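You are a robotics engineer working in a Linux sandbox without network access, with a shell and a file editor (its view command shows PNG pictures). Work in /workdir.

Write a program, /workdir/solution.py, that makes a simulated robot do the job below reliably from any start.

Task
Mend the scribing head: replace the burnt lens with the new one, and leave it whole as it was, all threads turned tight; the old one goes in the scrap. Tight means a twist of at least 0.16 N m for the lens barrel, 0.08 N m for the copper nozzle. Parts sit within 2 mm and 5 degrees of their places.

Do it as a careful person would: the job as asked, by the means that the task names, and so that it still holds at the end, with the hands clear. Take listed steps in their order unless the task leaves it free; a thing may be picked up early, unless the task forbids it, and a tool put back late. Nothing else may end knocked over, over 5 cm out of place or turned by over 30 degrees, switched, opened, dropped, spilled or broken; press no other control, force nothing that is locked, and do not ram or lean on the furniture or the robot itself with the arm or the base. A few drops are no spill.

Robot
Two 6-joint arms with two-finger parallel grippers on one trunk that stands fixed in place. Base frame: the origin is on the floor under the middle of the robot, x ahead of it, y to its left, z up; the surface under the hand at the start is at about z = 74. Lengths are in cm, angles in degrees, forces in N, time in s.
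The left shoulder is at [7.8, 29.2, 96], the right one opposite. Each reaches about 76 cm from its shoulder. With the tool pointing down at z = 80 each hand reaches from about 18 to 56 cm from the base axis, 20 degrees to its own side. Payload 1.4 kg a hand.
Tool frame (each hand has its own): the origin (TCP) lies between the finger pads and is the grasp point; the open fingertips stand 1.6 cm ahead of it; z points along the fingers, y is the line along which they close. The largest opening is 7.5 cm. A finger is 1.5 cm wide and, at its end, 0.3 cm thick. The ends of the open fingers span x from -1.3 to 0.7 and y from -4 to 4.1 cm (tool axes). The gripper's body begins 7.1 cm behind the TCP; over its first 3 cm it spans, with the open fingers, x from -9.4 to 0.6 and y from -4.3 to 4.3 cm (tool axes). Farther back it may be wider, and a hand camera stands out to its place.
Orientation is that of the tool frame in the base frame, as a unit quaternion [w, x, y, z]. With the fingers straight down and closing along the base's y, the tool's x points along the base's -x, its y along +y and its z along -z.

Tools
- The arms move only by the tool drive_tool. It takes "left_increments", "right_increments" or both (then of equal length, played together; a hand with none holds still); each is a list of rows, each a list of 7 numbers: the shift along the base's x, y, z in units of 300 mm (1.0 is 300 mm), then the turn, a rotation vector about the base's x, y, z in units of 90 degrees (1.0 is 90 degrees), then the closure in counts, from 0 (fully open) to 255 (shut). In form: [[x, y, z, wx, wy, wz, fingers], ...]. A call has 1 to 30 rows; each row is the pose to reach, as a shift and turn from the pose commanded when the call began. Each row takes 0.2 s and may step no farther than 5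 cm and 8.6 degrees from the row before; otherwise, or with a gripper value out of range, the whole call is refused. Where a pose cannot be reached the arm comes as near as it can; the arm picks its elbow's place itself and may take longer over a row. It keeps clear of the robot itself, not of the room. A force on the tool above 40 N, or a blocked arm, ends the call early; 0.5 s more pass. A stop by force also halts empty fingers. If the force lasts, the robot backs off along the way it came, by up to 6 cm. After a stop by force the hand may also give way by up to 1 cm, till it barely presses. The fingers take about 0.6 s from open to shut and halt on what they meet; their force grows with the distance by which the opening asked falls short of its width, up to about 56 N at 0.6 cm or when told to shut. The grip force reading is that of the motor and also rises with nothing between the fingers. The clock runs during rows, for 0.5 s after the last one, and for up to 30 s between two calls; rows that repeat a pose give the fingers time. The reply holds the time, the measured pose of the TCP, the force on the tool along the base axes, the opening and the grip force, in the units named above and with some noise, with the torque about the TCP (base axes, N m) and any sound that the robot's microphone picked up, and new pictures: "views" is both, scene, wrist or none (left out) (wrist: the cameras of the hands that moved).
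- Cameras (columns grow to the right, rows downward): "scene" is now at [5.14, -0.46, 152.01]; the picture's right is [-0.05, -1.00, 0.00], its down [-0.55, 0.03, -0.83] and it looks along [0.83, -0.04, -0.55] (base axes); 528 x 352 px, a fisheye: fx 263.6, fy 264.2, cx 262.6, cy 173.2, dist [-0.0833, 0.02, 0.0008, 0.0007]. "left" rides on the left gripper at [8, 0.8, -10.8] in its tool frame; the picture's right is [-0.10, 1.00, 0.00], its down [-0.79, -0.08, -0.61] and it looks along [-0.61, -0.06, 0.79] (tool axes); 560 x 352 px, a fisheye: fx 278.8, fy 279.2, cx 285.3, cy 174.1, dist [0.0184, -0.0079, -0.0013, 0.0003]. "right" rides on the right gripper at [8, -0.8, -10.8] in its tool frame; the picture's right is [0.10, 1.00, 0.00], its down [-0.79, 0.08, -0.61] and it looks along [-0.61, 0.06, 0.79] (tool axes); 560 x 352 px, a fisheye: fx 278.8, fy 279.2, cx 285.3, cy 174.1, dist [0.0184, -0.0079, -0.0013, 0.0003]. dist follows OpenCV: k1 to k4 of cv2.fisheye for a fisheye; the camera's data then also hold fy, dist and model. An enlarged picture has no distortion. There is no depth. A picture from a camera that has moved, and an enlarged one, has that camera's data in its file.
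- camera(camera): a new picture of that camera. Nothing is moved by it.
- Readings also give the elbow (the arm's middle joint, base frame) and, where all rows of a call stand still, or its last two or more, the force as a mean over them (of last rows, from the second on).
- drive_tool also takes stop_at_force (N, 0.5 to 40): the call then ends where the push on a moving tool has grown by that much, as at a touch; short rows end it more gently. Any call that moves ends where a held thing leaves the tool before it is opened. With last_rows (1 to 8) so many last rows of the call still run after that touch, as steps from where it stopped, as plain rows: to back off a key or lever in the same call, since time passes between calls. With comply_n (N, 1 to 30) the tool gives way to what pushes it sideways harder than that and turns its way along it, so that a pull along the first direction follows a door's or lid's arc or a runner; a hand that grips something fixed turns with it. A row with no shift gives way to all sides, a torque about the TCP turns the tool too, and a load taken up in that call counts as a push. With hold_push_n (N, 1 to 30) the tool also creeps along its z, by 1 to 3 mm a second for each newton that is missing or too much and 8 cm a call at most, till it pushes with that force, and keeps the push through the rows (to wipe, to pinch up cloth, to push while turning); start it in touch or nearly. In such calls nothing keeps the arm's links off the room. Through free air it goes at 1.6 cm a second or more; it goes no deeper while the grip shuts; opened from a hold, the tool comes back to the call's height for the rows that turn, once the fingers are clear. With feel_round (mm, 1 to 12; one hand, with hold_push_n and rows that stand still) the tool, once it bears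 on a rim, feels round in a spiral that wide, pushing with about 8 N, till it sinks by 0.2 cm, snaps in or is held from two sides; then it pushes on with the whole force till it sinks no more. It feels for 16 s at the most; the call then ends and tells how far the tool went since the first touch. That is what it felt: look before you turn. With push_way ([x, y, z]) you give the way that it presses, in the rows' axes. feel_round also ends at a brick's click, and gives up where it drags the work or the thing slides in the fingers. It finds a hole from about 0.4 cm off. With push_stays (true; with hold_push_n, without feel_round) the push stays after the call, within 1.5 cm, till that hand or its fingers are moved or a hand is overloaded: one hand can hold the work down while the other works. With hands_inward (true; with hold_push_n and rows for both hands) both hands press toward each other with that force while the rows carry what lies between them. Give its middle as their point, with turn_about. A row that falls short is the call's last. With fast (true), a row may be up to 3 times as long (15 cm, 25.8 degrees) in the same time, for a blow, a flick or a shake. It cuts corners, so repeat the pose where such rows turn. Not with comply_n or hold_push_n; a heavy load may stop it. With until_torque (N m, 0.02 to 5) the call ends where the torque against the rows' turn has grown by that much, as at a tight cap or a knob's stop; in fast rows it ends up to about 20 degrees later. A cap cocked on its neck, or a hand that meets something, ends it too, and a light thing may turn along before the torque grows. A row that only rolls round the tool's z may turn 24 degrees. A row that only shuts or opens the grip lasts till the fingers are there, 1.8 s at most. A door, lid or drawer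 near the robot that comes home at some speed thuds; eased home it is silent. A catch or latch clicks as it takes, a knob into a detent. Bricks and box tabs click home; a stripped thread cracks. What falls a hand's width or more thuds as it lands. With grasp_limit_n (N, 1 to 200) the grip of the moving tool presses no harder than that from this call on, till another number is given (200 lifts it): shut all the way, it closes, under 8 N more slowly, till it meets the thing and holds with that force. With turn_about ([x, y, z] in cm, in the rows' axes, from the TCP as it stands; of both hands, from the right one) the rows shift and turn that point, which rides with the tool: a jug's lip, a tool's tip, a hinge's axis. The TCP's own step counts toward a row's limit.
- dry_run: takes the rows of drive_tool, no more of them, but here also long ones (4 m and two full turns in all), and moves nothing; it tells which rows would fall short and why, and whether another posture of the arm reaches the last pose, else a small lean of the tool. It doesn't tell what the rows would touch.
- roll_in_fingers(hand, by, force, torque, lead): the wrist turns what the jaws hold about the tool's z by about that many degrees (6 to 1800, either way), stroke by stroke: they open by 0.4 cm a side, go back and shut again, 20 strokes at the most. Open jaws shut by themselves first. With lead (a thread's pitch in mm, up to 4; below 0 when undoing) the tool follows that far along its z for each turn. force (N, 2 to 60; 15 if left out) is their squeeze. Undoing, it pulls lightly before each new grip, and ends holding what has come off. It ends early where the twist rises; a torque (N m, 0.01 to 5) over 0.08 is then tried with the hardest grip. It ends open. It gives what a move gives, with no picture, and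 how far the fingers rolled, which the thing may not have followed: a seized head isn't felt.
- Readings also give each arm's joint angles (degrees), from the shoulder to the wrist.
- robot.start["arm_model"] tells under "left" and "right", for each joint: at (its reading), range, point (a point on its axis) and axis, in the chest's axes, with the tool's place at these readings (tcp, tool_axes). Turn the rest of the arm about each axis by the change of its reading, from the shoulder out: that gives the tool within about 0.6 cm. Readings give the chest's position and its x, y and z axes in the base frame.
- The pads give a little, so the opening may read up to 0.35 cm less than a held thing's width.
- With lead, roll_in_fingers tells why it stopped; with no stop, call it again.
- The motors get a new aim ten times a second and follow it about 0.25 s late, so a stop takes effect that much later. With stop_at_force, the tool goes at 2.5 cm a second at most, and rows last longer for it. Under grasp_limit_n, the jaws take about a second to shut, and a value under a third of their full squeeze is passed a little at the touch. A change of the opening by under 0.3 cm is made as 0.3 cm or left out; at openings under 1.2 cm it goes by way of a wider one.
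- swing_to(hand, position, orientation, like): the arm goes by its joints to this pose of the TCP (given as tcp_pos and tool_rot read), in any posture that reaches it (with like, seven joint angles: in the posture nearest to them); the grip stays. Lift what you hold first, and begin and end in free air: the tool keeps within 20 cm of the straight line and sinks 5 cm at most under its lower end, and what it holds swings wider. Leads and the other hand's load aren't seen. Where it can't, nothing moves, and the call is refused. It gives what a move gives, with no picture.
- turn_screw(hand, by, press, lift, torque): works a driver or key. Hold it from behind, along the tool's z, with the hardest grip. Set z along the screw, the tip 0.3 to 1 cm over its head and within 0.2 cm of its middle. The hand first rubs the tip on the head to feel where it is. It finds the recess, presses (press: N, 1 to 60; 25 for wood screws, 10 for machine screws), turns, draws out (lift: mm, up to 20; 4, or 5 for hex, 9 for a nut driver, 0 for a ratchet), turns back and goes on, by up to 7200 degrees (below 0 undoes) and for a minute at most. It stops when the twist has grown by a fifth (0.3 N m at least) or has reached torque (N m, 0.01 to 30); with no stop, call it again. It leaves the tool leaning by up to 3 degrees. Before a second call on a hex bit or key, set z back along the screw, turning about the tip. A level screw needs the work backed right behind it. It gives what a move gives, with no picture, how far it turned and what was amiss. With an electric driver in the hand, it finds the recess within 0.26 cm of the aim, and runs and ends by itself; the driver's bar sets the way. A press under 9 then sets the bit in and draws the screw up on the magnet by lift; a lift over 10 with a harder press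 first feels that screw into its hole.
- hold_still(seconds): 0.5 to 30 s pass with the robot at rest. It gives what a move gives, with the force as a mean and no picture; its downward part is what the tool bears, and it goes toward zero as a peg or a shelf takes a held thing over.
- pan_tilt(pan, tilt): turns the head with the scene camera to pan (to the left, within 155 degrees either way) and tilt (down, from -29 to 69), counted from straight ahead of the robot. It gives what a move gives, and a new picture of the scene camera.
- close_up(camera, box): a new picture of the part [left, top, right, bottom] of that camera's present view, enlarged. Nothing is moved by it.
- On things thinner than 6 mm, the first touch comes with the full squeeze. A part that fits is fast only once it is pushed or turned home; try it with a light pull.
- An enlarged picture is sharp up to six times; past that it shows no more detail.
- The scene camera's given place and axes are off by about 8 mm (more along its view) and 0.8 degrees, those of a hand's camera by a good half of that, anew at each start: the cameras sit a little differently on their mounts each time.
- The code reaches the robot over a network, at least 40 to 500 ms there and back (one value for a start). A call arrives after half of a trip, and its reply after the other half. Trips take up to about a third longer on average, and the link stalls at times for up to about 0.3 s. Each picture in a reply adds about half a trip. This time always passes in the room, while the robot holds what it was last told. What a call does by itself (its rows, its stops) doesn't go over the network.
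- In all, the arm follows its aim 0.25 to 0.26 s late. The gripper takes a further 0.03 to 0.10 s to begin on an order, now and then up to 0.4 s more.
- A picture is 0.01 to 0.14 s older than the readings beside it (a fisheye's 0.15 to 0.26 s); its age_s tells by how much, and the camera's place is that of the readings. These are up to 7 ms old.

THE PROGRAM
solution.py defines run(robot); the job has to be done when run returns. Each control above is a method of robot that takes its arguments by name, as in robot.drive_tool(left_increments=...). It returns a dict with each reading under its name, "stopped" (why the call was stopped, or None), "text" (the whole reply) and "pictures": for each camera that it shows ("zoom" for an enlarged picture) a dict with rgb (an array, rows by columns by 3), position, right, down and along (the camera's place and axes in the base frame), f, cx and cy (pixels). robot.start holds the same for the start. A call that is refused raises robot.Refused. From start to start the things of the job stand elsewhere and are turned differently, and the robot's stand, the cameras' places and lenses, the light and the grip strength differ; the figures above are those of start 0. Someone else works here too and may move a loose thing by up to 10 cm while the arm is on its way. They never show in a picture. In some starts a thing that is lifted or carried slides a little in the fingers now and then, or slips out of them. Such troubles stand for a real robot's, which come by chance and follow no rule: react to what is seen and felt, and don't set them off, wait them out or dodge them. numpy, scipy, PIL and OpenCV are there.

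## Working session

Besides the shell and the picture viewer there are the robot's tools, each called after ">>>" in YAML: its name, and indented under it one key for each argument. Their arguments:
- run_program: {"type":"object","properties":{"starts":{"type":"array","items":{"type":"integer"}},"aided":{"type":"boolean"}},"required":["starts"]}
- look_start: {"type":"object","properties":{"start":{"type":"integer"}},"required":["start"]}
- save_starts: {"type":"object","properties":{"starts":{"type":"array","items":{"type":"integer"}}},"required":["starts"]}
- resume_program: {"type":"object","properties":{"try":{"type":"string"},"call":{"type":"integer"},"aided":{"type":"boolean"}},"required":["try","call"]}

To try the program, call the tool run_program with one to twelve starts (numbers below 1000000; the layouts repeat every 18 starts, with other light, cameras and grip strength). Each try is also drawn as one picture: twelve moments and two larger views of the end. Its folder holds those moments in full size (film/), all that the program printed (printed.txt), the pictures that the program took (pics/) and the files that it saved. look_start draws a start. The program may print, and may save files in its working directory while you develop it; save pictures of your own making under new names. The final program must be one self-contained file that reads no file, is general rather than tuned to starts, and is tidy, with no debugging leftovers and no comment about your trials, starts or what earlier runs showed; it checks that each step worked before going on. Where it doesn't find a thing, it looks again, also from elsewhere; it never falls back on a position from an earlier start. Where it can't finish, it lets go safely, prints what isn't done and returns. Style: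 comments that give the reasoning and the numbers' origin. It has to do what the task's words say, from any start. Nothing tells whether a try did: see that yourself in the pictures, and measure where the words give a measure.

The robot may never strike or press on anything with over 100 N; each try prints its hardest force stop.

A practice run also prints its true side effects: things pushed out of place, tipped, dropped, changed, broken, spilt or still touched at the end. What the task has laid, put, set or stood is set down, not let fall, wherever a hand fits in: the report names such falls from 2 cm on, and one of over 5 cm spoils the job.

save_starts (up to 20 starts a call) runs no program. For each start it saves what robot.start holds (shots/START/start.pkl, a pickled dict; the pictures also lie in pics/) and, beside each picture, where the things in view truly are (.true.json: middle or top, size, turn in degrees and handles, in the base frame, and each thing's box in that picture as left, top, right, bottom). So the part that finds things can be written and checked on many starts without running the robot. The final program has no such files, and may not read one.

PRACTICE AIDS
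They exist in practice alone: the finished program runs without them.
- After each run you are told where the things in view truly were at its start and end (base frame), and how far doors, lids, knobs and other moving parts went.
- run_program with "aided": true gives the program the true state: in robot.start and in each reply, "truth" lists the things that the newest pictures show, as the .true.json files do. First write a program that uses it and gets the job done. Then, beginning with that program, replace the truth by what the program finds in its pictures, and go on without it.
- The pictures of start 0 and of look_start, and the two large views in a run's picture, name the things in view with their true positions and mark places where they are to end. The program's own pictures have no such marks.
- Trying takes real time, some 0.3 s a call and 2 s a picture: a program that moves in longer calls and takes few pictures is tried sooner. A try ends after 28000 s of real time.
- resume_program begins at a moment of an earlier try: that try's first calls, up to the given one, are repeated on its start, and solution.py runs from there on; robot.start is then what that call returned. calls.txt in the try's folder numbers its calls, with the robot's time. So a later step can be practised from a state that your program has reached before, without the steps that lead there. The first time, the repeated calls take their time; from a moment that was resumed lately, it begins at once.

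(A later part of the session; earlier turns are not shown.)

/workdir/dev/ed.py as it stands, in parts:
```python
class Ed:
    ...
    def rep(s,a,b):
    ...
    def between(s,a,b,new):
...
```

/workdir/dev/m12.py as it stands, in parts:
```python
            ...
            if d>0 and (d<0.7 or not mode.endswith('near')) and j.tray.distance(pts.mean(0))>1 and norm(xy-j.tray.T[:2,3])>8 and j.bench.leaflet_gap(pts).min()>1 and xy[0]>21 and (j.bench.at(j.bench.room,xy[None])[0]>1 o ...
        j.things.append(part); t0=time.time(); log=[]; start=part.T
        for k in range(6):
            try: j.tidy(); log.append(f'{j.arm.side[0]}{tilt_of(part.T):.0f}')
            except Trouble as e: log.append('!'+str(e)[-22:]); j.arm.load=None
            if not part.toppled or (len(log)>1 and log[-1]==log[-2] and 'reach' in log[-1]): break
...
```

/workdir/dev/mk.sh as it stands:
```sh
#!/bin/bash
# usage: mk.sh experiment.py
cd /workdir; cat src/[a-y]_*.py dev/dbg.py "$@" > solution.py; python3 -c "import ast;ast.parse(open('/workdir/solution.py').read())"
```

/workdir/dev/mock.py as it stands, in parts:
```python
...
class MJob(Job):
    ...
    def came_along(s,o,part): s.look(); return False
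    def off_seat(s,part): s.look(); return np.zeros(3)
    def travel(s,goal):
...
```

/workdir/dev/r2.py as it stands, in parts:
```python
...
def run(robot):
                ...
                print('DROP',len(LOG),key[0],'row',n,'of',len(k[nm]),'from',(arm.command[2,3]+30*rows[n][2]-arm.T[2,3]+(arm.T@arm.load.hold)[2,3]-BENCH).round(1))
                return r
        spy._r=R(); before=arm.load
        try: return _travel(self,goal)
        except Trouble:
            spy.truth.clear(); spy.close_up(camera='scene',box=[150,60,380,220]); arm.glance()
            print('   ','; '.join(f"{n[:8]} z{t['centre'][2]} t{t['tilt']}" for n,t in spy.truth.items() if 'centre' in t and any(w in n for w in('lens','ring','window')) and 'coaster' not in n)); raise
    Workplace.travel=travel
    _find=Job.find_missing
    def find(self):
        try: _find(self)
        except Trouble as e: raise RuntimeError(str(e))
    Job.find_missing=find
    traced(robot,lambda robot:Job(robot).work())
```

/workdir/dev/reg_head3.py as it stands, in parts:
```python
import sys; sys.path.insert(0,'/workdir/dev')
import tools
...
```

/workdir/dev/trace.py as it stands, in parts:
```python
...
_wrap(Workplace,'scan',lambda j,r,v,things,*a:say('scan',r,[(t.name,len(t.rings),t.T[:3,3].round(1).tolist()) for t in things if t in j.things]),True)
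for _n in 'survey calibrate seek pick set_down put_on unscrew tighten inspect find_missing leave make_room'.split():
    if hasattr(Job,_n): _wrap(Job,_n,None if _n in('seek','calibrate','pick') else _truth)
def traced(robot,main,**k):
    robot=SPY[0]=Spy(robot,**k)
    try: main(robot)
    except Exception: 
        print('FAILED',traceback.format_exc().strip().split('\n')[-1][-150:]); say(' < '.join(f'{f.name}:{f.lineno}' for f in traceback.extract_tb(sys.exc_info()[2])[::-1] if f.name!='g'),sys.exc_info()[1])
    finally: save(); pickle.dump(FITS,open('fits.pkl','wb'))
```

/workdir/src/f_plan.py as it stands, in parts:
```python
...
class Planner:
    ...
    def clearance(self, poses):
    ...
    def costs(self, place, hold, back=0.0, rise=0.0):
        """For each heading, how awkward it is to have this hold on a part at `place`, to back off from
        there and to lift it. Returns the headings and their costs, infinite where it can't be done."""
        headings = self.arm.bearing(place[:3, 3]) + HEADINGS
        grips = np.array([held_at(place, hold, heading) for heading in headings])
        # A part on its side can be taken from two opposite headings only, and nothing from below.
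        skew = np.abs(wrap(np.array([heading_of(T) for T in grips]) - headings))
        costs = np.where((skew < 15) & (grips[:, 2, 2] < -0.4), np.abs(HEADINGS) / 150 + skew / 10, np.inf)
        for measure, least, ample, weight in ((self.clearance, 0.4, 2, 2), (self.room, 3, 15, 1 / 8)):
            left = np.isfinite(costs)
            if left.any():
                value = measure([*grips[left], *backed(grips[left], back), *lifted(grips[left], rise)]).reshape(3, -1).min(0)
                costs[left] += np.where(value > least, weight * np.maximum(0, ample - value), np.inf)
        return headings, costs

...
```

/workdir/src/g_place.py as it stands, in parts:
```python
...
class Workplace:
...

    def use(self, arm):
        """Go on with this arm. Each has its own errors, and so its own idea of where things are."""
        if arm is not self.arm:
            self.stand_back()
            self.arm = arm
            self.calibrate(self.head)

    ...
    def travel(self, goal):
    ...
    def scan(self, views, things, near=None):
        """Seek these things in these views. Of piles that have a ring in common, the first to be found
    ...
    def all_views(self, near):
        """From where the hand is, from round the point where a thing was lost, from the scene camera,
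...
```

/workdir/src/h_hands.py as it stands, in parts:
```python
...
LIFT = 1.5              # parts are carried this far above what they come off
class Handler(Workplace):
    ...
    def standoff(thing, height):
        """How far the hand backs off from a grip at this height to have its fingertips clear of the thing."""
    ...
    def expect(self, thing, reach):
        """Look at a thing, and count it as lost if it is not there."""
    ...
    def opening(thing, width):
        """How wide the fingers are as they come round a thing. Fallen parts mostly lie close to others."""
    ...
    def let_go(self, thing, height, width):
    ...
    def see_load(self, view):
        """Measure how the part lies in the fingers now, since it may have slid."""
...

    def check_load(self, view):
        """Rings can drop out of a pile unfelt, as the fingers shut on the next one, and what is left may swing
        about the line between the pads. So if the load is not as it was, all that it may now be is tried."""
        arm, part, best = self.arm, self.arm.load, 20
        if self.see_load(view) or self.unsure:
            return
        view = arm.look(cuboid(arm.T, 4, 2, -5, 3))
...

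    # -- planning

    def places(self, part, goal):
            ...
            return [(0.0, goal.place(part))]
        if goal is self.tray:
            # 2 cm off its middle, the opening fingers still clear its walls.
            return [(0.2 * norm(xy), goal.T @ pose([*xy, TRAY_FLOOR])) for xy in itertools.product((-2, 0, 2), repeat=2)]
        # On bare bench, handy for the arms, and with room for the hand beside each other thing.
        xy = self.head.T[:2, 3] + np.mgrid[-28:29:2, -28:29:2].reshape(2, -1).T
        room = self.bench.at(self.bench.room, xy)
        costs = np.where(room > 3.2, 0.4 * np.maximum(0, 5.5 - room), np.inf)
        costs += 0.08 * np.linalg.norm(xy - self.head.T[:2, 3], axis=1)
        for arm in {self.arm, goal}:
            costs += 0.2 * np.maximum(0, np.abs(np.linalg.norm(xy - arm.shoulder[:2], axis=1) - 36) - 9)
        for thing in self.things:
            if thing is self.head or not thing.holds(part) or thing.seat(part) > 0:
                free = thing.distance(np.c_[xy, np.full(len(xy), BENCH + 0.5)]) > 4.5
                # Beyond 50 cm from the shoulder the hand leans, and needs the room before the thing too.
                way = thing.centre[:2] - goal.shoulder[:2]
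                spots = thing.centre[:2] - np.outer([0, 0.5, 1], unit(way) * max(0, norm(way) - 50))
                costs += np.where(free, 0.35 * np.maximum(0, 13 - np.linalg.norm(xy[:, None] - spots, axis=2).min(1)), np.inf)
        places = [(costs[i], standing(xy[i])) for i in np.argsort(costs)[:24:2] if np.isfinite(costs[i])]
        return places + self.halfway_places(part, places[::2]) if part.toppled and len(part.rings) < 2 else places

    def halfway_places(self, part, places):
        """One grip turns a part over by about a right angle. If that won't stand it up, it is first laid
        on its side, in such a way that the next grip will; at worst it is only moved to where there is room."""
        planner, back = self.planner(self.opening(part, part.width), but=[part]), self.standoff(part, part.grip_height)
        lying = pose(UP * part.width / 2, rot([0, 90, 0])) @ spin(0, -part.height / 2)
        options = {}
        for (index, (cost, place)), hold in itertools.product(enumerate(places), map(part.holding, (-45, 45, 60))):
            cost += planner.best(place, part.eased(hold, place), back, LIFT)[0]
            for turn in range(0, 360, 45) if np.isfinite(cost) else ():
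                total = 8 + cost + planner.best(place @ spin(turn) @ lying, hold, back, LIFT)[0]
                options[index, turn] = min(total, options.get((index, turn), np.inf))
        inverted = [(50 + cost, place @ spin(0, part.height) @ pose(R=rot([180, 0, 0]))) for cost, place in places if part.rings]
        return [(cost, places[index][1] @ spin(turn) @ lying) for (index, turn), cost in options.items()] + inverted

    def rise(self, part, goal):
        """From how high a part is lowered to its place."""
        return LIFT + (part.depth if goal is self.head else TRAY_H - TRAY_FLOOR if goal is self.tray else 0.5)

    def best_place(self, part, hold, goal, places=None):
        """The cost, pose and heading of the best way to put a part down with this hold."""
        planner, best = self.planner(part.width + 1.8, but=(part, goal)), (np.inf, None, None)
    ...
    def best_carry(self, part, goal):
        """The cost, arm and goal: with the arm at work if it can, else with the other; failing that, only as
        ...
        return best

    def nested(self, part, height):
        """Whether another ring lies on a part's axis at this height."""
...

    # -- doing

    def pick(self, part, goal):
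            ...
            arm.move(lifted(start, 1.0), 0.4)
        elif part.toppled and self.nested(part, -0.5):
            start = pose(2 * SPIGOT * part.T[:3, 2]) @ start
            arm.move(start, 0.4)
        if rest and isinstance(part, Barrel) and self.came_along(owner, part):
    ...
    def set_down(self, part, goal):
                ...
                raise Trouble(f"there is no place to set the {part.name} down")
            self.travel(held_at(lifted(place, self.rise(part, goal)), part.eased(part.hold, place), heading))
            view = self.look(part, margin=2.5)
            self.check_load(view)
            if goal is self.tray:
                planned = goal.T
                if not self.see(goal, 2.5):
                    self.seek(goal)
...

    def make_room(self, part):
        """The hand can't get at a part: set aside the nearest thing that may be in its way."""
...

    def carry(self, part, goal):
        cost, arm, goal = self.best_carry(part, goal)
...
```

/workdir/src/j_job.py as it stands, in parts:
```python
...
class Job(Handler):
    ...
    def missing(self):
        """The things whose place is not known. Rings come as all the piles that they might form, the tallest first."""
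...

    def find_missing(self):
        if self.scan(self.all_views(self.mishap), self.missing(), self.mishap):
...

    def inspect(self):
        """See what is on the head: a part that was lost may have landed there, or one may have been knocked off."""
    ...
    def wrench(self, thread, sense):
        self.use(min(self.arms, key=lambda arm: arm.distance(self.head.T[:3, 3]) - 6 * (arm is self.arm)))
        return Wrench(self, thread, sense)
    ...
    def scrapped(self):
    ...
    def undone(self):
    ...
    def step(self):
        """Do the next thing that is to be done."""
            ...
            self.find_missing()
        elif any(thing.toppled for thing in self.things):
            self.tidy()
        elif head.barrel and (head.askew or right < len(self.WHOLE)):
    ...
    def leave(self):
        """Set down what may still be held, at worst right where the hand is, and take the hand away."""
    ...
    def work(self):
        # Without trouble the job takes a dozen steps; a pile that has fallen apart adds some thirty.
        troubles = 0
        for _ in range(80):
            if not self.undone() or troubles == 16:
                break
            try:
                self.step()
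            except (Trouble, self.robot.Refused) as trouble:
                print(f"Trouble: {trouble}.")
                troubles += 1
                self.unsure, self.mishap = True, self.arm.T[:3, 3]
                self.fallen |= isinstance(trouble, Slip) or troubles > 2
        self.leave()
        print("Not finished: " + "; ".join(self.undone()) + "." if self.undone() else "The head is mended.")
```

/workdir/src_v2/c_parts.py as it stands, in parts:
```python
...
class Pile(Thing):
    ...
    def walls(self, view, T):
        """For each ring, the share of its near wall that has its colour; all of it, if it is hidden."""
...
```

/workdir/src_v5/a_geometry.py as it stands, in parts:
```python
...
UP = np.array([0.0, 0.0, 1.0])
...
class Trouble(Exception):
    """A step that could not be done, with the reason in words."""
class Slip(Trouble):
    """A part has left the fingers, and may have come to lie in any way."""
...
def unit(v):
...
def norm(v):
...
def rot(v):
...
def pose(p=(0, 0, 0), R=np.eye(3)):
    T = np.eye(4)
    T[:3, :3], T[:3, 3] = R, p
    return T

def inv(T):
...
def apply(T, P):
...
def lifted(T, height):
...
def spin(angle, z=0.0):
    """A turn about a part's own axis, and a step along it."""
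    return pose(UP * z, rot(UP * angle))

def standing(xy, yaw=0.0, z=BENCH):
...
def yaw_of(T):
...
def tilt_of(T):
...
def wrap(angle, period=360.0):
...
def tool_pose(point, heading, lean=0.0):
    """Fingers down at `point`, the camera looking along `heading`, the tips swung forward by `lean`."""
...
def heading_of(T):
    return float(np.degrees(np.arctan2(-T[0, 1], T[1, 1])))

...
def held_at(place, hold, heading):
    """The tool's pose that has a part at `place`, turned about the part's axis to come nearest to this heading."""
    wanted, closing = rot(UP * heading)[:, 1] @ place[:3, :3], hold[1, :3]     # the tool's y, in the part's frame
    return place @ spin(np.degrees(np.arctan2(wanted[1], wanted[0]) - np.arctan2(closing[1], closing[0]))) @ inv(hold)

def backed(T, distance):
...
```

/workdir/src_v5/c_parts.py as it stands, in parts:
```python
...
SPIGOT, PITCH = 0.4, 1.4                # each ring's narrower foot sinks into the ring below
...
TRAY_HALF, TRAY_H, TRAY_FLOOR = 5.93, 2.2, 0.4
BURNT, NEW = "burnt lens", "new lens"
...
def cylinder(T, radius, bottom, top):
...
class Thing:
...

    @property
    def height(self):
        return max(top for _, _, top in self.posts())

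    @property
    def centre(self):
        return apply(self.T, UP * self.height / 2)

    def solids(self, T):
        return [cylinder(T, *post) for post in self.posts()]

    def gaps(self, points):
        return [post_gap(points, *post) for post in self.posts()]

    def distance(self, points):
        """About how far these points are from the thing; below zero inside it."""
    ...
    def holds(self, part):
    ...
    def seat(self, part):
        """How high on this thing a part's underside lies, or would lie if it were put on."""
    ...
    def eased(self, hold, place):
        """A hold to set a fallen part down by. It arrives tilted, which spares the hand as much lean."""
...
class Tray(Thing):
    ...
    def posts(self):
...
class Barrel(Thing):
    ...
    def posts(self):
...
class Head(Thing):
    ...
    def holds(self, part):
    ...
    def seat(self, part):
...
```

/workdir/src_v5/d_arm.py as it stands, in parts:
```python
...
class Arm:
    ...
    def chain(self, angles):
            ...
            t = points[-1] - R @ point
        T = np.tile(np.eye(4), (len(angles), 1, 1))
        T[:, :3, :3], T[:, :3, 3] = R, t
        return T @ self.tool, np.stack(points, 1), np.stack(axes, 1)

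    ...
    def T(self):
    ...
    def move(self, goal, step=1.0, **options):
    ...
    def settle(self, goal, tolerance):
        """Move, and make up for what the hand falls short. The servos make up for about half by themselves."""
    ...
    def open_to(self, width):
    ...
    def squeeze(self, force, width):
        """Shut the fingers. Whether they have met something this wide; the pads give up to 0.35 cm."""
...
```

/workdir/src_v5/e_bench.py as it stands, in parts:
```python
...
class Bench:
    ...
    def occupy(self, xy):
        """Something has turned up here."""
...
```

View /workdir/pics/m.png

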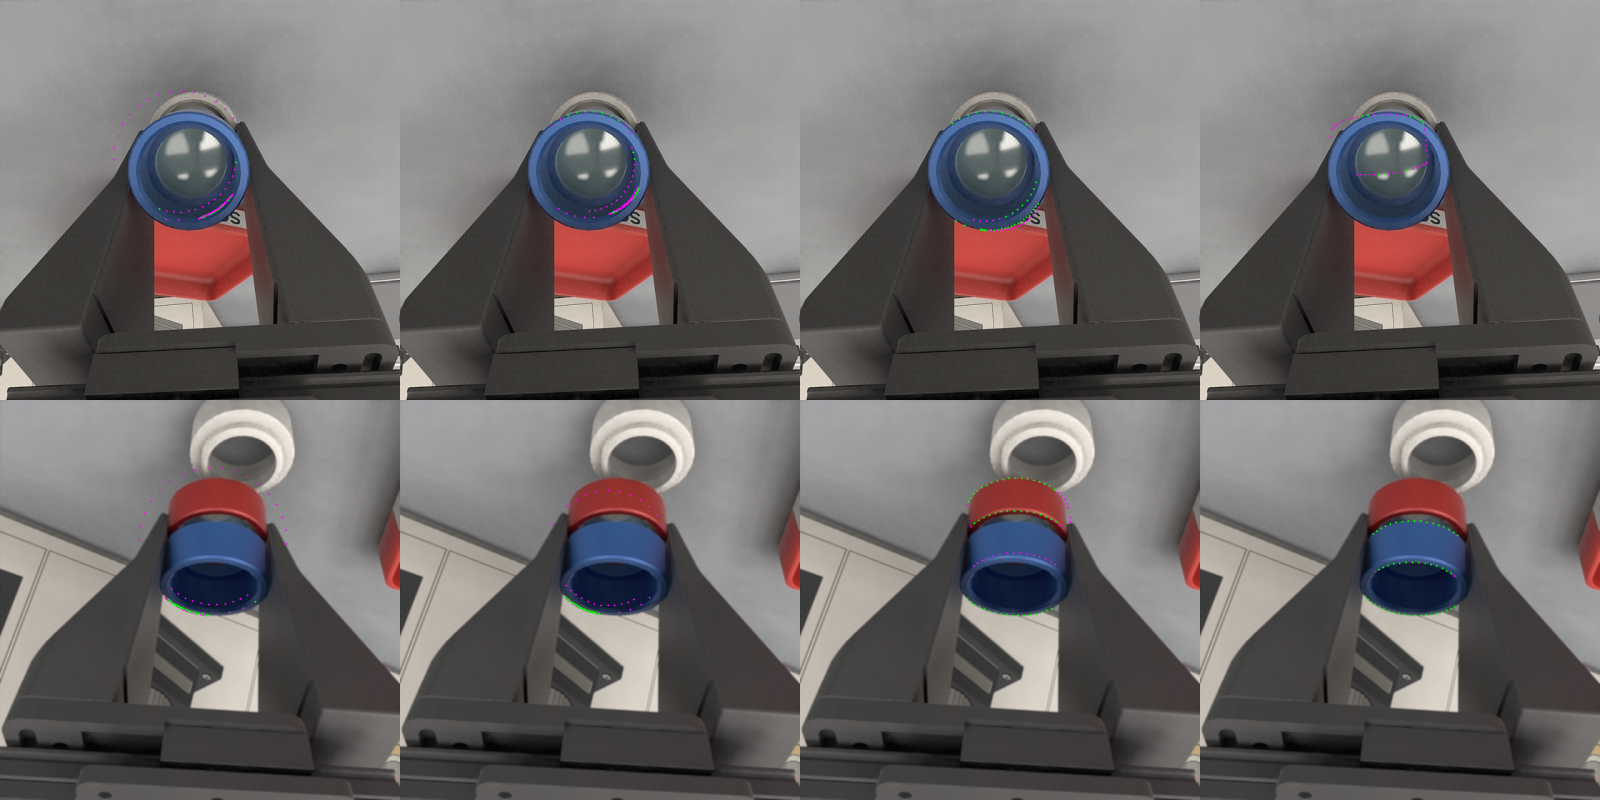

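```bash
cd /workdir; cat > /tmp/e5.py <<'EOF'
import sys; sys.path.insert(0,'/workdir/dev')
from ed import Ed
e=Ed('h_hands.py')
e.between("    def check_load(self, view):","    # -- planning",'''    def check_load(self, view):
        """Rings can drop out of a pile unfelt, as the fingers shut on the next one. What is left is set down as it is."""
        if not (self.see_load(view) or self.unsure):
            raise Slip(f"the {self.arm.load.name} has slid in the fingers")

''')
e.between("        if goal is self.tray:\n            # 2 cm off","    def rise(self",'''        if goal is self.tray:
            # 2 cm off its middle, the opening fingers still clear its walls. Scrap that has fallen may lie in any way.
            ways = [(0, np.eye(4))] + [(2, part.inverted), *((4, way) for way in part.lying)] * part.toppled
            return [(0.2 * norm(xy) + cost, goal.T @ pose([*xy, TRAY_FLOOR]) @ way)
                    for xy in itertools.product((-2, 0, 2), repeat=2) for cost, way in ways]
        # On bare bench, handy for the arms, and with room for the hand beside each other thing. What has
        # slipped once may topple when it is let go, and needs more room.
        xy = self.head.T[:2, 3] + np.mgrid[-28:29:2, -28:29:2].reshape(2, -1).T
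        room = self.bench.at(self.bench.room, xy)
        costs = np.where(room > 3.2, 0.4 * np.maximum(0, (9 if self.fallen else 5.5) - room), np.inf)
        costs += 0.08 * np.linalg.norm(xy - self.head.T[:2, 3], axis=1)
        for arm in {self.arm, goal}:
            costs += 0.2 * np.maximum(0, np.abs(np.linalg.norm(xy - arm.shoulder[:2], axis=1) - 36) - 9)
        for thing in self.things:
            if thing is self.head or not thing.holds(part) or thing.seat(part) > 0:
                free = thing.distance(np.c_[xy, np.full(len(xy), BENCH + 0.5)]) > 4.5
                # Beyond 50 cm from the shoulder the hand leans, and needs the room before the thing too.
                way = thing.centre[:2] - goal.shoulder[:2]
                spots = thing.centre[:2] - np.outer([0, 0.5, 1], unit(way) * max(0, norm(way) - 50))
                costs += np.where(free, 0.35 * np.maximum(0, 13 - np.linalg.norm(xy[:, None] - spots, axis=2).min(1)), np.inf)
        places = []
        while len(places) < 12 and np.isfinite(costs.min()):
            best = costs.argmin()
            places.append((costs[best], standing(xy[best])))
            costs[np.linalg.norm(xy - xy[best], axis=1) < (5 if part.toppled else 2.5)] = np.inf
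        return places + self.halfway_places(part, places) if part.toppled and len(part.rings) < 2 else places

    def halfway_places(self, part, places):
        """One grip turns a part over by about a right angle. If that won't stand it up, it is first laid
        on its side, in such a way that the next grip will; at worst it is only moved to where there is room."""
        planner, back = self.planner(self.opening(part, part.width), but=[part]), self.standoff(part, part.grip_height)
        options = {}
        for (index, (cost, place)), hold in itertools.product(enumerate(places), map(part.holding, (-45, 45, 60))):
            cost += planner.best(place, part.eased(hold, place), back, LIFT)[0]
            for turn, way in enumerate(part.lying) if np.isfinite(cost) else ():
                total = 8 + cost + planner.best(place @ way, hold, back, LIFT)[0]
                options[index, turn] = min(total, options.get((index, turn), np.inf))
        inverted = [(50 + cost, place @ part.inverted) for cost, place in places if part.rings]
        return [(cost, places[index][1] @ part.lying[turn]) for (index, turn), cost in options.items()] + inverted

''')
e.rep('''        elif part.toppled and self.nested(part, -0.5):
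            start = pose(2 * SPIGOT * part.T[:3, 2]) @ start
''','''        elif part.toppled and any(self.nested(part)):
            start = pose(2 * SPIGOT * part.T[:3, 2] * (1 if self.nested(part)[0] else -1)) @ start
''')
e.between("    def nested(self","    # -- doing",'''    def nested(self, part):
        """Whether another ring lies at a fallen part's foot, and whether one lies at its mouth."""
        ends = apply(part.T, [UP * -0.5, UP * (part.height + 0.7)])
        return sum((other.distance(ends) < 0 for other in self.things if isinstance(other, Pile) and other is not part), np.zeros(2)) > 0

''')
e.rep('''            self.travel(held_at(lifted(place, self.rise(part, goal)), part.eased(part.hold, place), heading))
''','''            try:
                self.travel(held_at(lifted(place, self.rise(part, goal)), part.eased(part.hold, place), heading))
            except Trouble:
                self.bench.occupy(place[:2, 3])     # so that another is tried next time
                raise
''')
e=Ed('c_parts.py')
e.rep('''    def solids(self, T):
        return [cylinder(T, *post) for post in self.posts()]
''','''    @property
    def inverted(self):
        """A part's pose when it is upside down, in the frame of its place."""
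        return pose(UP * self.height, rot([180, 0, 0]))

    @property
    def lying(self):
        """And its poses on its side."""
        return [spin(turn) @ pose(UP * self.width / 2, rot([0, 90, 0])) @ spin(0, -self.height / 2) for turn in range(0, 360, 30)]

    def solids(self, T):
        return [cylinder(T, *post) for post in self.posts()]
''')
e=Ed('j_job.py')
e.between("    def find_missing(self):","    def inspect(self):",'''    def strewn(self):
        """The fallen parts that are yet to be stood up, or to go in the scrap."""
        return [thing for thing in self.things if thing.toppled and not (thing.rings == [BURNT] and self.scrapped())]

    def find_missing(self):
        if self.scan(self.all_views(self.mishap), self.missing(), self.mishap):
            return
        if not self.strewn():
            self.fallen = True
            raise Trouble(f"the {self.missing()[-1].name} is nowhere to be seen")
        self.tidy()     # it may lie under one of the others

    def tidy(self):
        """Deal with the handiest of the fallen parts. Rings that lie in one another are taken from the ends, the mouth first."""
        def goal(part):
            return self.tray if part.rings == [BURNT] and self.tray in self.things else self.arm

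        def cost(part):
            at_foot, at_mouth = self.nested(part)
            return self.best_carry(part, goal(part))[0] + at_mouth * (100 if at_foot else 15)

        part = min(self.strewn(), key=cost)
        was = part.centre
        self.carry(part, goal(part))
        if part in self.strewn() and tilt_of(part.T) > 135:
            self.bench.occupy(was[:2])      # so that it is not carried to and fro
            raise Trouble(f"the {part.name} is still upside down")

''')
e.rep("        elif any(thing.toppled for thing in self.things):\n","        elif self.strewn():\n")
e.between("        # Without trouble the job","        self.leave()\n        print",'''        # Without trouble the job takes a dozen steps; a pile that has fallen apart adds some thirty.
        troubles = []
        for _ in range(90):
            if not self.undone() or any(troubles.count(words) == 5 for words in troubles):
                break
            try:
                self.step()
            except (Trouble, self.robot.Refused) as trouble:
                print(f"Trouble: {trouble}.")
                troubles.append(str(trouble))
                self.unsure, self.mishap = True, self.arm.T[:3, 3]
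                self.fallen |= isinstance(trouble, Slip) or len(troubles) > 2
''')
EOF
python3 /tmp/e5.py
sed -i "s/except Trouble as e: log.append('!'+str(e)\[-22:\]); j.arm.load=None/except Trouble as e:\n                log.append('!'+str(e)[-22:])\n                try:\n                    if j.arm.load: j.set_down(part,j.arm); log.append(f'{tilt_of(part.T):.0f}')\n                    j.withdraw(); j.face(j.head)\n                except Trouble as e: log.append('!!'+str(e)[-22:]); break/; s/j.things.append(part); t0/j.fallen=True; j.things.append(part); t0/" dev/m12.py
cd dev; export OMP_NUM_THREADS=1; (timeout 570 python3 m12.py inv 1 5 7 1 9 10 11 12 > /tmp/a.txt 2>&1 & timeout 570 python3 m12.py lienear 1 0 1 2 3 4 5 6 7 8 9 > /tmp/b.txt 2>&1; wait); cat /tmp/a.txt /tmp/b.txt | cut -c1-200
```

```text
5 0 ok  [  5. -13.] 48s ['l90', 'l0']
7 0 ok  [-3.  9.] 74s ['r90', '!clear way for the hand', 'r0']
1 0 ok  [11. -4.] 135s ['r90', '!clear way for the hand', 'r0']
9 0 ok  [13. -7.] 159s ['!g is still upside down', '!g is still upside down', 'l90', 'l0']
10 0 ok  [-8. -1.] 57s ['r90', 'r0']
0 0 BAD [-2.  6.] 101s ['l90', 'l90', 'l90', 'l90', '!r ring is out of reach', '!r ring is out of reach']
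1 0 ok  [2. 5.] 22s ['r0']
2 0 ok  [-2.  6.] 59s ['r90', 'r0']
3 0 BAD [6. 3.] 89s ['r90', '!r ring is out of reach', '!r ring is out of reach']
4 0 BAD [3. 7.] 63s ['r90', 'r90', 'r90', '!r ring is out of reach', '!r ring is out of reach']
5 0 ok  [5. 1.] 28s ['l0']
6 0 BAD [6. 0.] 54s ['l90', 'l90', '!r ring is out of reach', '!r ring is out of reach']
7 0 ok  [-2.  5.] 46s ['l0']
```

```bash
cd /workdir/dev; OMP_NUM_THREADS=1 timeout 500 python3 -m cProfile -o /tmp/p m12.py inv 1 5 | tail -2; python3 -c "
import pstats; pstats.Stats('/tmp/p').sort_stats('cumtime').print_stats(28)" | grep -E "src/|scipy|numpy" | cut -c1-150
```

```text
5 0 ok  [  5. -13.] 64s ['l90', 'l0']
inv 1 1
        2    0.000    0.000   64.447   32.223 /workdir/src/j_job.py:56(tidy)
     5879    1.094    0.000   61.023    0.010 /workdir/src/f_plan.py:41(costs)
     5867    0.036    0.000   60.570    0.010 /workdir/src/f_plan.py:56(best)
       12    0.010    0.001   56.525    4.710 /workdir/src/h_hands.py:128(best_grip)
       15    0.012    0.001   45.344    3.023 /workdir/src/h_hands.py:66(places)
       12    0.066    0.005   45.282    3.773 /workdir/src/h_hands.py:97(halfway_places)
        3    0.000    0.000   45.153   15.051 /workdir/src/h_hands.py:329(carry)
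        5    0.001    0.000   44.151    8.830 /workdir/src/h_hands.py:143(best_carry)
     1658    3.116    0.002   36.156    0.022 /workdir/src/d_arm.py:91(solve)
     1550    0.040    0.000   35.101    0.023 /workdir/src/f_plan.py:34(room)
        2    0.000    0.000   21.948   10.974 /workdir/src/j_job.py:61(cost)
       94    0.015    0.000   19.869    0.211 /workdir/src/h_hands.py:114(best_place)
   158916    4.364    0.000   15.157    0.000 /workdir/src/a_geometry.py:127(held_at)
    28307    6.948    0.000   13.996    0.000 /workdir/src/d_arm.py:61(chain)
        4    0.000    0.000   13.989    3.497 /workdir/src/h_hands.py:29(reach_for)
        3    0.000    0.000   13.591    4.530 /workdir/src/h_hands.py:165(pick)
        3    0.000    0.000   12.374    4.125 /workdir/src/h_hands.py:169(choose)
     3645    0.608    0.000   10.512    0.003 /workdir/src/f_plan.py:23(clearance)
   552590    9.431    0.000   10.234    0.000 /workdir/src/a_geometry.py:46(rot)
     3377    0.262    0.000    9.746    0.003 /workdir/src/d_arm.py:75(misreading)
        3    0.000    0.000    9.358    3.119 /workdir/src/h_hands.py:206(set_down)
    18135    0.024    0.000    7.671    0.000 /workdir/src/f_plan.py:28(<genexpr>)
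    14556    0.088    0.000    7.668    0.001 /workdir/src/c_parts.py:191(distance)
```

```bash
cd /workdir; cat > /tmp/e6.py <<'EOF'
import sys; sys.path.insert(0,'/workdir/dev')
from ed import Ed
e=Ed('a_geometry.py')
e.rep('''    T = np.eye(4)
    T[:3, :3], T[:3, 3] = R, p
''','''    T = np.zeros((*np.shape(R)[:-2], 4, 4))
    T[..., :3, :3], T[..., :3, 3], T[..., 3, 3] = R, p, 1
''')
e.rep("return pose(UP * z, rot(UP * angle))","return pose(UP * z, rot(np.multiply.outer(angle, UP)))")
e.rep("return float(np.degrees(np.arctan2(-T[0, 1], T[1, 1])))","return np.degrees(np.arctan2(-T[..., 0, 1], T[..., 1, 1]))")
e.rep('''    wanted, closing = rot(UP * heading)[:, 1] @ place[:3, :3], hold[1, :3]     # the tool's y, in the part's frame
    return place @ spin(np.degrees(np.arctan2(wanted[1], wanted[0]) - np.arctan2(closing[1], closing[0]))) @ inv(hold)''',
'''    wanted, closing = (spin(heading)[..., :3, 1] @ place[:3, :3]).T, hold[1, :3]       # the tool's y, in the part's frame
    return place @ spin(np.degrees(np.arctan2(wanted[1], wanted[0]) - np.arctan2(closing[1], closing[0]))) @ inv(hold)''')
e=Ed('f_plan.py')
e.rep("grips = np.array([held_at(place, hold, heading) for heading in headings])","grips = held_at(place, hold, headings)")
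e.rep("wrap(np.array([heading_of(T) for T in grips]) - headings)","wrap(heading_of(grips) - headings)")
e=Ed('d_arm.py')
e.rep('''        T = np.tile(np.eye(4), (len(angles), 1, 1))
        T[:, :3, :3], T[:, :3, 3] = R, t
        return T @ self.tool,''','''        return pose(t, R) @ self.tool,''')
e=Ed('h_hands.py')
e.between("    def make_room(self, part):","    def carry(self",'''    def draw_clear(self, part):
        """No finger fits between a ring on its side and what it has rolled against. So it is pinched by its
        faces, at the top of its wall, and drawn away. Whether this hand can do that."""
        arm, planner = self.arm, self.planner(RING_H + 1.6, but=[part])
        shifts = 6 * spin(np.arange(0, 360, 20))[:, :3, 0]
        room = np.min([thing.distance(part.centre + shifts) for thing in planner.things], axis=0)
        shift = pose(shifts[np.minimum(room, self.bench.at(self.bench.room, part.centre + shifts) + 2).argmax()])

        def grip(side, lean):
            return tool_pose(part.centre + 1.3 * UP, yaw_of(part.T[:, 2:]) + side, lean)

        def ease(way):
            poses = [grip(*way), backed(grip(*way), 3.5), shift @ grip(*way), shift @ backed(grip(*way), 3.5)]
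            return min(planner.clearance(poses).min(), planner.room(poses).min() / 8, 2 - abs(way[1] - 15) / 100)

        way = max(itertools.product((-90, 90), range(-30, 46, 15)), key=ease)
        if ease(way) < 0.3:
            return False
        arm.open_to(RING_H + 1.6)
        self.travel(backed(grip(*way), 3.5))
        for back in (2.2, 0):
            self.expect(part, 1.5)
            arm.settle(backed(grip(*way), back), 0.15)
        if arm.squeeze(part.grip_force, RING_H):
            arm.move(lifted(shift @ arm.aim, 0.3))
            part.T = shift @ part.T
        self.let_go(part, part.grip_height, RING_H)
        self.expect(part, 2.5)
        return True

    def make_room(self, part):
        """The hand can't get at a part: draw it clear, or set aside the nearest thing that may be in its way."""
        owner = self.owner(part)
        if part.rings and abs(tilt_of(owner.T) - 90) < 20 and not any(self.nested(owner)):
            self.use(self.nearer_arm(owner))
            if self.draw_clear(owner):
                return
        for thing in sorted(self.things, key=lambda thing: norm(thing.centre - owner.centre)):
            if thing not in (self.head, self.tray, owner) and norm(thing.centre - owner.centre) < 18:
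                self.bench.occupy(thing.centre[:2])
                if np.isfinite(self.best_carry(thing, self.arm)[0]):
                    return self.carry(thing, self.arm)
        raise Trouble(f"the {part.name} is out of reach")

''')
e=Ed('g_place.py')
e.rep('''    def use(self, arm):''','''    def nearer_arm(self, thing):
        """The arm at work, unless the other is nearer to a thing by 6 cm."""
        return min(self.arms, key=lambda arm: arm.distance(thing.T[:3, 3]) - 6 * (arm is self.arm))

    def use(self, arm):''')
e=Ed('j_job.py')
e.rep("self.use(min(self.arms, key=lambda arm: arm.distance(self.head.T[:3, 3]) - 6 * (arm is self.arm)))","self.use(self.nearer_arm(self.head))")
EOF
python3 /tmp/e6.py
cd dev; export OMP_NUM_THREADS=1; (timeout 570 python3 m12.py invnear 1 0 1 2 3 4 5 6 7 8 9 10 11 > /tmp/a.txt 2>&1 & timeout 570 python3 m12.py lienear 1 0 3 4 6 8 9 10 11 12 13 14 15 > /tmp/b.txt 2>&1; wait); cat /tmp/a.txt /tmp/b.txt | cut -c1-200
```

```text
0 0 ok  [-1. -7.] 92s ['r90', 'r0']
1 0 ok  [3. 5.] 36s ['l90', 'l0']
2 0 ok  [-2.  5.] 64s ['!g is still upside down', 'r90', 'r0']
3 0 ok  [5. 4.] 86s ['!g is still upside down', 'r90', 'r0']
4 0 ok  [3. 7.] 33s ['r90', 'r0']
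5 0 ok  [ 6. -1.] 35s ['l90', 'l0']
6 0 ok  [-4.  5.] 56s ['l90', '!clear way for the hand', 'l0']
7 0 ok  [-5.  2.] 78s ['!g is still upside down', 'r90', 'r0']
0 0 ok  [-2.  6.] 104s ['l90', 'l90', 'l0']
3 0 ok  [6. 3.] 43s ['r90', 'r0']
4 0 ok  [3. 7.] 36s ['r90', 'r90', 'r0']
6 0 BAD [6. 0.] 28s ['l90', 'l90', '!r ring is out of reach', '!r ring is out of reach']
8 0 ok  [ 6. -1.] 34s ['r90', 'l0']
9 0 ok  [-2. -7.] 72s ['r90', 'r90', 'r0']
10 0 ok  [-0. -6.] 13s ['r0']
11 0 ok  [-3. -6.] 24s ['r90', 'l0']
12 0 ok  [2. 6.] 35s ['r90', 'r0']
13 0 BAD [4. 3.] 18s ['!r ring is out of reach', '!r ring is out of reach']
14 0 ok  [-4.  7.] 39s ['r90', 'r0']
15 0 ok  [ 3. -7.] 53s ['r90', 'r0']
lienear 10 12
```

```bash
cd /workdir/dev; export OMP_NUM_THREADS=1; sed -i "s/    def off_seat(s,part): s.look(); return np.zeros(3)/    def off_seat(s,part): s.look(); return np.zeros(3)/" mock.py; (python3 mock.py q 0 1 2 3 4 5 6 7 8 > /tmp/m0.txt 2>&1 & python3 mock.py q 9 10 11 12 13 14 15 16 17 > /tmp/m1.txt 2>&1; wait); cat /tmp/m0.txt /tmp/m1.txt | grep -v mended | cut -c1-60 | tr '\n' ';'
cd /workdir; python3 - <<'EOF'
s=open('dev/r2.py').read()
a=s.index("    _find=Job.find_missing"); b=s.index("    traced(robot")
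s=s[:a]+'''    _step=Job.step; nowhere=[0]
    def step(self):
        if STOP and done and not self.unsure and not self.arm.load and not self.missing() and not self.strewn(): raise RuntimeError('all tidied')
        try: _step(self)
        except Trouble as e:
            nowhere[0]+='nowhere' in str(e) or 'out of reach' in str(e)
            if nowhere[0]>=2: raise RuntimeError(str(e))
            raise
    Job.step=step
'''+s[b:]
open('dev/r5.py','w').write(s)
EOF
sed -i "s/'survey calibrate seek pick set_down put_on unscrew tighten inspect find_missing leave make_room'/'survey calibrate seek pick set_down put_on unscrew tighten inspect find_missing leave make_room draw_clear'/" dev/trace.py
(echo "SEED=1; FIRST=[1,1,3]; MAXDROP=1; STOP=True"; cat dev/r5.py) > /tmp/r.py; dev/mk.sh dev/trace.py /tmp/r.py
```

```text
0 left ok 15s rows 934 calls 134 looks 55 ;1 right ok 15s rows 942 calls 131 looks 54 ;2 right ok 11s rows 922 calls 131 looks 54 ;3 right ok 13s rows 939 calls 134 looks 55 ;4 right ok 14s rows 983 calls 131 looks 54 ;5 left ok 13s rows 917 calls 131 looks 54 ;6 left ok 10s rows 914 calls 134 looks 55 ;7 left ok 11s rows 932 calls 131 looks 54 ;8 right ok 15s rows 975 calls 134 looks 55 ;9 right ok 18s rows 1013 calls 143 looks 59 ;10 right ok 15s rows 925 calls 131 looks 54 ;11 right ok 12s rows 937 calls 131 looks 54 ;12 right ok 11s rows 928 calls 131 looks 54 ;13 left ok 10s rows 916 calls 131 looks 54 ;14 right ok 12s rows 935 calls 131 looks 54 ;15 right ok 14s rows 971 calls 131 looks 54 ;16 right ok 12s rows 941 calls 131 looks 54 ;17 right ok 11s rows 910 calls 131 looks 54 ;
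```

>>> run_program:
  starts: [156,157,158]
  aided: true

```text
start 156: the program ran to its end; ended at 281 s after 138 calls; force stops 0; side effects: none; picture: runs/042_start156/film.png
truly, at the start (base frame, cm): scribing head middle [45.1, -10.0, 76.6], turned -49.0 degrees; lens middle [53.4, 10.2, 74.9], turned 139.0 degrees; lens barrel middle [45.1, -10.0, 82.7], turned -49.0 degrees; copper nozzle middle [45.1, -10.0, 87.5], turned -49.0 degrees; scrap top [41.2, 12.0, 74.4], turned 95.0 degrees; scrap tray middle [41.2, 12.0, 75.1], turned -85.0 degrees; lens coaster middle [48.5, -21.0, 74.3], turned -90.0 degrees; leaflet middle [65.9, -0.8, 88.3], turned -91.0 degrees
truly, at the end (base frame, cm): scribing head middle [45.1, -9.9, 76.6], turned -49.0 degrees; lens middle [53.4, 10.2, 74.9], turned 139.0 degrees; spacer ring middle [49.2, -30.0, 74.9], turned -76.0 degrees; cover window middle [49.2, -30.0, 76.3], turned -76.0 degrees; gas ring middle [49.2, -30.0, 77.7], turned -76.0 degrees; lens barrel middle [38.9, -22.1, 78.4], turned 0.0 degrees; copper nozzle middle [38.9, -22.1, 83.2], turned 0.0 degrees; burnt lens middle [41.3, 12.1, 75.3], turned -25.0 degrees; scrap top [41.2, 12.0, 74.4], turned 95.0 degrees; lens coaster middle [48.5, -21.0, 74.3], turned -90.0 degrees; green hose plug middle [36.1, 43.3, 74.7], turned -180.0 degrees; red hose plug middle [40.3, 41.8, 74.7], turned -180.0 degrees; yellow hose plug middle [44.5, 43.3, 74.7], turned -180.0 degrees; white hose plug middle [48.7, 41.8, 74.7], turned -180.0 degrees; leaflet middle [65.9, -0.8, 88.3], turned -91.0 degrees; blue hose plug middle [52.9, 43.3, 74.7], turned -180.0 degrees
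DROP 84 burnt lens with what is on it row 8 of 17 from 2.1
    lens z74.9 t0; spacer r z76.4 t1; cover wi z77.8 t1; gas ring z79.2 t1; lens bar z78.4 t0; burnt le z74.9 t1
Trouble: some of the burnt lens with what is on it slipped out of the fingers.
Trouble: the burnt lens with what is on it is not where or as it was.
FAILED RuntimeError: all tidied

start 157: the program ran to its end; ended at 1597 s after 682 calls; force stops 0; side effects: none; picture: runs/042_start157/film.png
truly, at the start (base frame, cm): scribing head middle [38.0, 7.0, 76.6], turned -39.0 degrees; lens middle [24.9, 1.4, 74.9], turned -162.0 degrees; lens barrel middle [38.0, 7.0, 82.7], turned -39.0 degrees; copper nozzle middle [38.0, 7.0, 87.5], turned -39.0 degrees; scrap top [39.4, 24.2, 74.4], turned 85.0 degrees; lens coaster middle [38.5, -16.0, 74.3], turned -90.0 degrees; scrap tray middle [39.4, 24.2, 75.1], turned -95.0 degrees; leaflet middle [56.2, -0.8, 88.3], turned -92.0 degrees; red hose plug middle [30.3, 46.8, 74.7], turned -180.0 degrees; green hose plug middle [26.1, 48.3, 74.7], turned -180.0 degrees; white hose plug middle [38.7, 46.8, 74.7], turned -180.0 degrees; yellow hose plug middle [34.5, 48.3, 74.7], turned -180.0 degrees; blue hose plug middle [42.9, 48.3, 74.7], turned -180.0 degrees
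truly, at the end (base frame, cm): 
Trouble: the new lens does not seem to sit right.
DROP 121 spacer ring with what is on it row 3 of 12 from 5.6
    lens z79.7 t0; spacer r z75.8 t90; cover wi z75.8 t90; gas ring z75.7 t145; lens bar z78.4 t0; burnt le z74.9 t0
Trouble: the spacer ring with what is on it slipped out of the fingers.
Trouble: the spacer ring is not where or as it was.
Trouble: the spacer ring is not where or as it was.
Trouble: the spacer ring is not where or as it was.
Trouble: the spacer ring has slid in the fingers.
Trouble: the spacer ring is not where or as it was.
Trouble: the cover window is not where or as it was.
Trouble: the spacer ring has slid in the fingers.
Trouble: the gas ring is still upside down.
Trouble: the gas ring is still upside down.
Trouble: the gas ring is not where or as it was.
Trouble: the gas ring is still upside down.
Trouble: the gas ring is not where or as it was.
Trouble: the gas ring is not where or as it was.
Trouble: the gas ring is not where or as it was.
Trouble: the gas ring is not where or as it was.
Not finished: the head is not whole; the threads are not tight; the burnt lens has not been seen in the scrap.

start 158: the program ran to its end; ended at 405 s after 189 calls; force stops 0; side effects: none; picture: runs/042_start158/film.png
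truly, at the start (base frame, cm): scribing head middle [36.8, -19.8, 76.6], turned -87.0 degrees; lens middle [48.7, -11.0, 74.9], turned 36.0 degrees; lens barrel middle [36.8, -19.8, 82.7], turned -87.0 degrees; copper nozzle middle [36.8, -19.8, 87.5], turned -87.0 degrees; scrap top [38.4, 7.7, 74.4], turned 87.0 degrees; green hose plug middle [31.1, 33.3, 74.7], turned -180.0 degrees; red hose plug middle [35.3, 31.8, 74.7], turned -180.0 degrees; yellow hose plug middle [39.5, 33.3, 74.7], turned -180.0 degrees; white hose plug middle [43.7, 31.8, 74.7], turned -180.0 degrees; lens coaster middle [43.5, -31.0, 74.3], turned -90.0 degrees; blue hose plug middle [47.9, 33.3, 74.7], turned -180.0 degrees; scrap tray middle [38.4, 7.7, 75.1], turned -93.0 degrees; leaflet middle [61.1, -15.1, 88.3], turned -89.0 degrees
truly, at the end (base frame, cm): scribing head middle [36.8, -19.8, 76.6], turned -87.0 degrees; lens middle [36.8, -19.9, 79.7], turned 33.0 degrees; spacer ring middle [48.6, -17.6, 74.9], turned -44.0 degrees; cover window middle [45.9, -39.9, 74.9], turned 30.0 degrees; gas ring middle [42.8, -5.8, 74.9], turned 127.0 degrees; lens barrel middle [30.8, -8.2, 78.4], turned 9.0 degrees; copper nozzle middle [30.8, -8.2, 83.2], turned 9.0 degrees; burnt lens middle [34.9, -34.0, 74.9], turned -119.0 degrees; scrap top [38.4, 7.7, 74.4], turned 87.0 degrees; lens coaster middle [43.5, -31.0, 74.3], turned -90.0 degrees; green hose plug middle [31.1, 33.3, 74.7], turned -180.0 degrees; red hose plug middle [35.3, 31.8, 74.7], turned -180.0 degrees; yellow hose plug middle [39.5, 33.3, 74.7], turned -180.0 degrees; white hose plug middle [43.7, 31.8, 74.7], turned -180.0 degrees; leaflet middle [61.1, -15.1, 88.3], turned -89.0 degrees; blue hose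 plug middle [47.9, 33.3, 74.7], turned -180.0 degrees
DROP 117 spacer ring with what is on it row 8 of 17 from 8.3
    lens z79.7 t0; spacer r z75.8 t90; cover wi z75.8 t90; gas ring z74.9 t0; lens bar z78.4 t0; burnt le z74.9 t0
Trouble: the spacer ring with what is on it slipped out of the fingers.
Trouble: the spacer ring has slid in the fingers.
FAILED RuntimeError: all tidied
```

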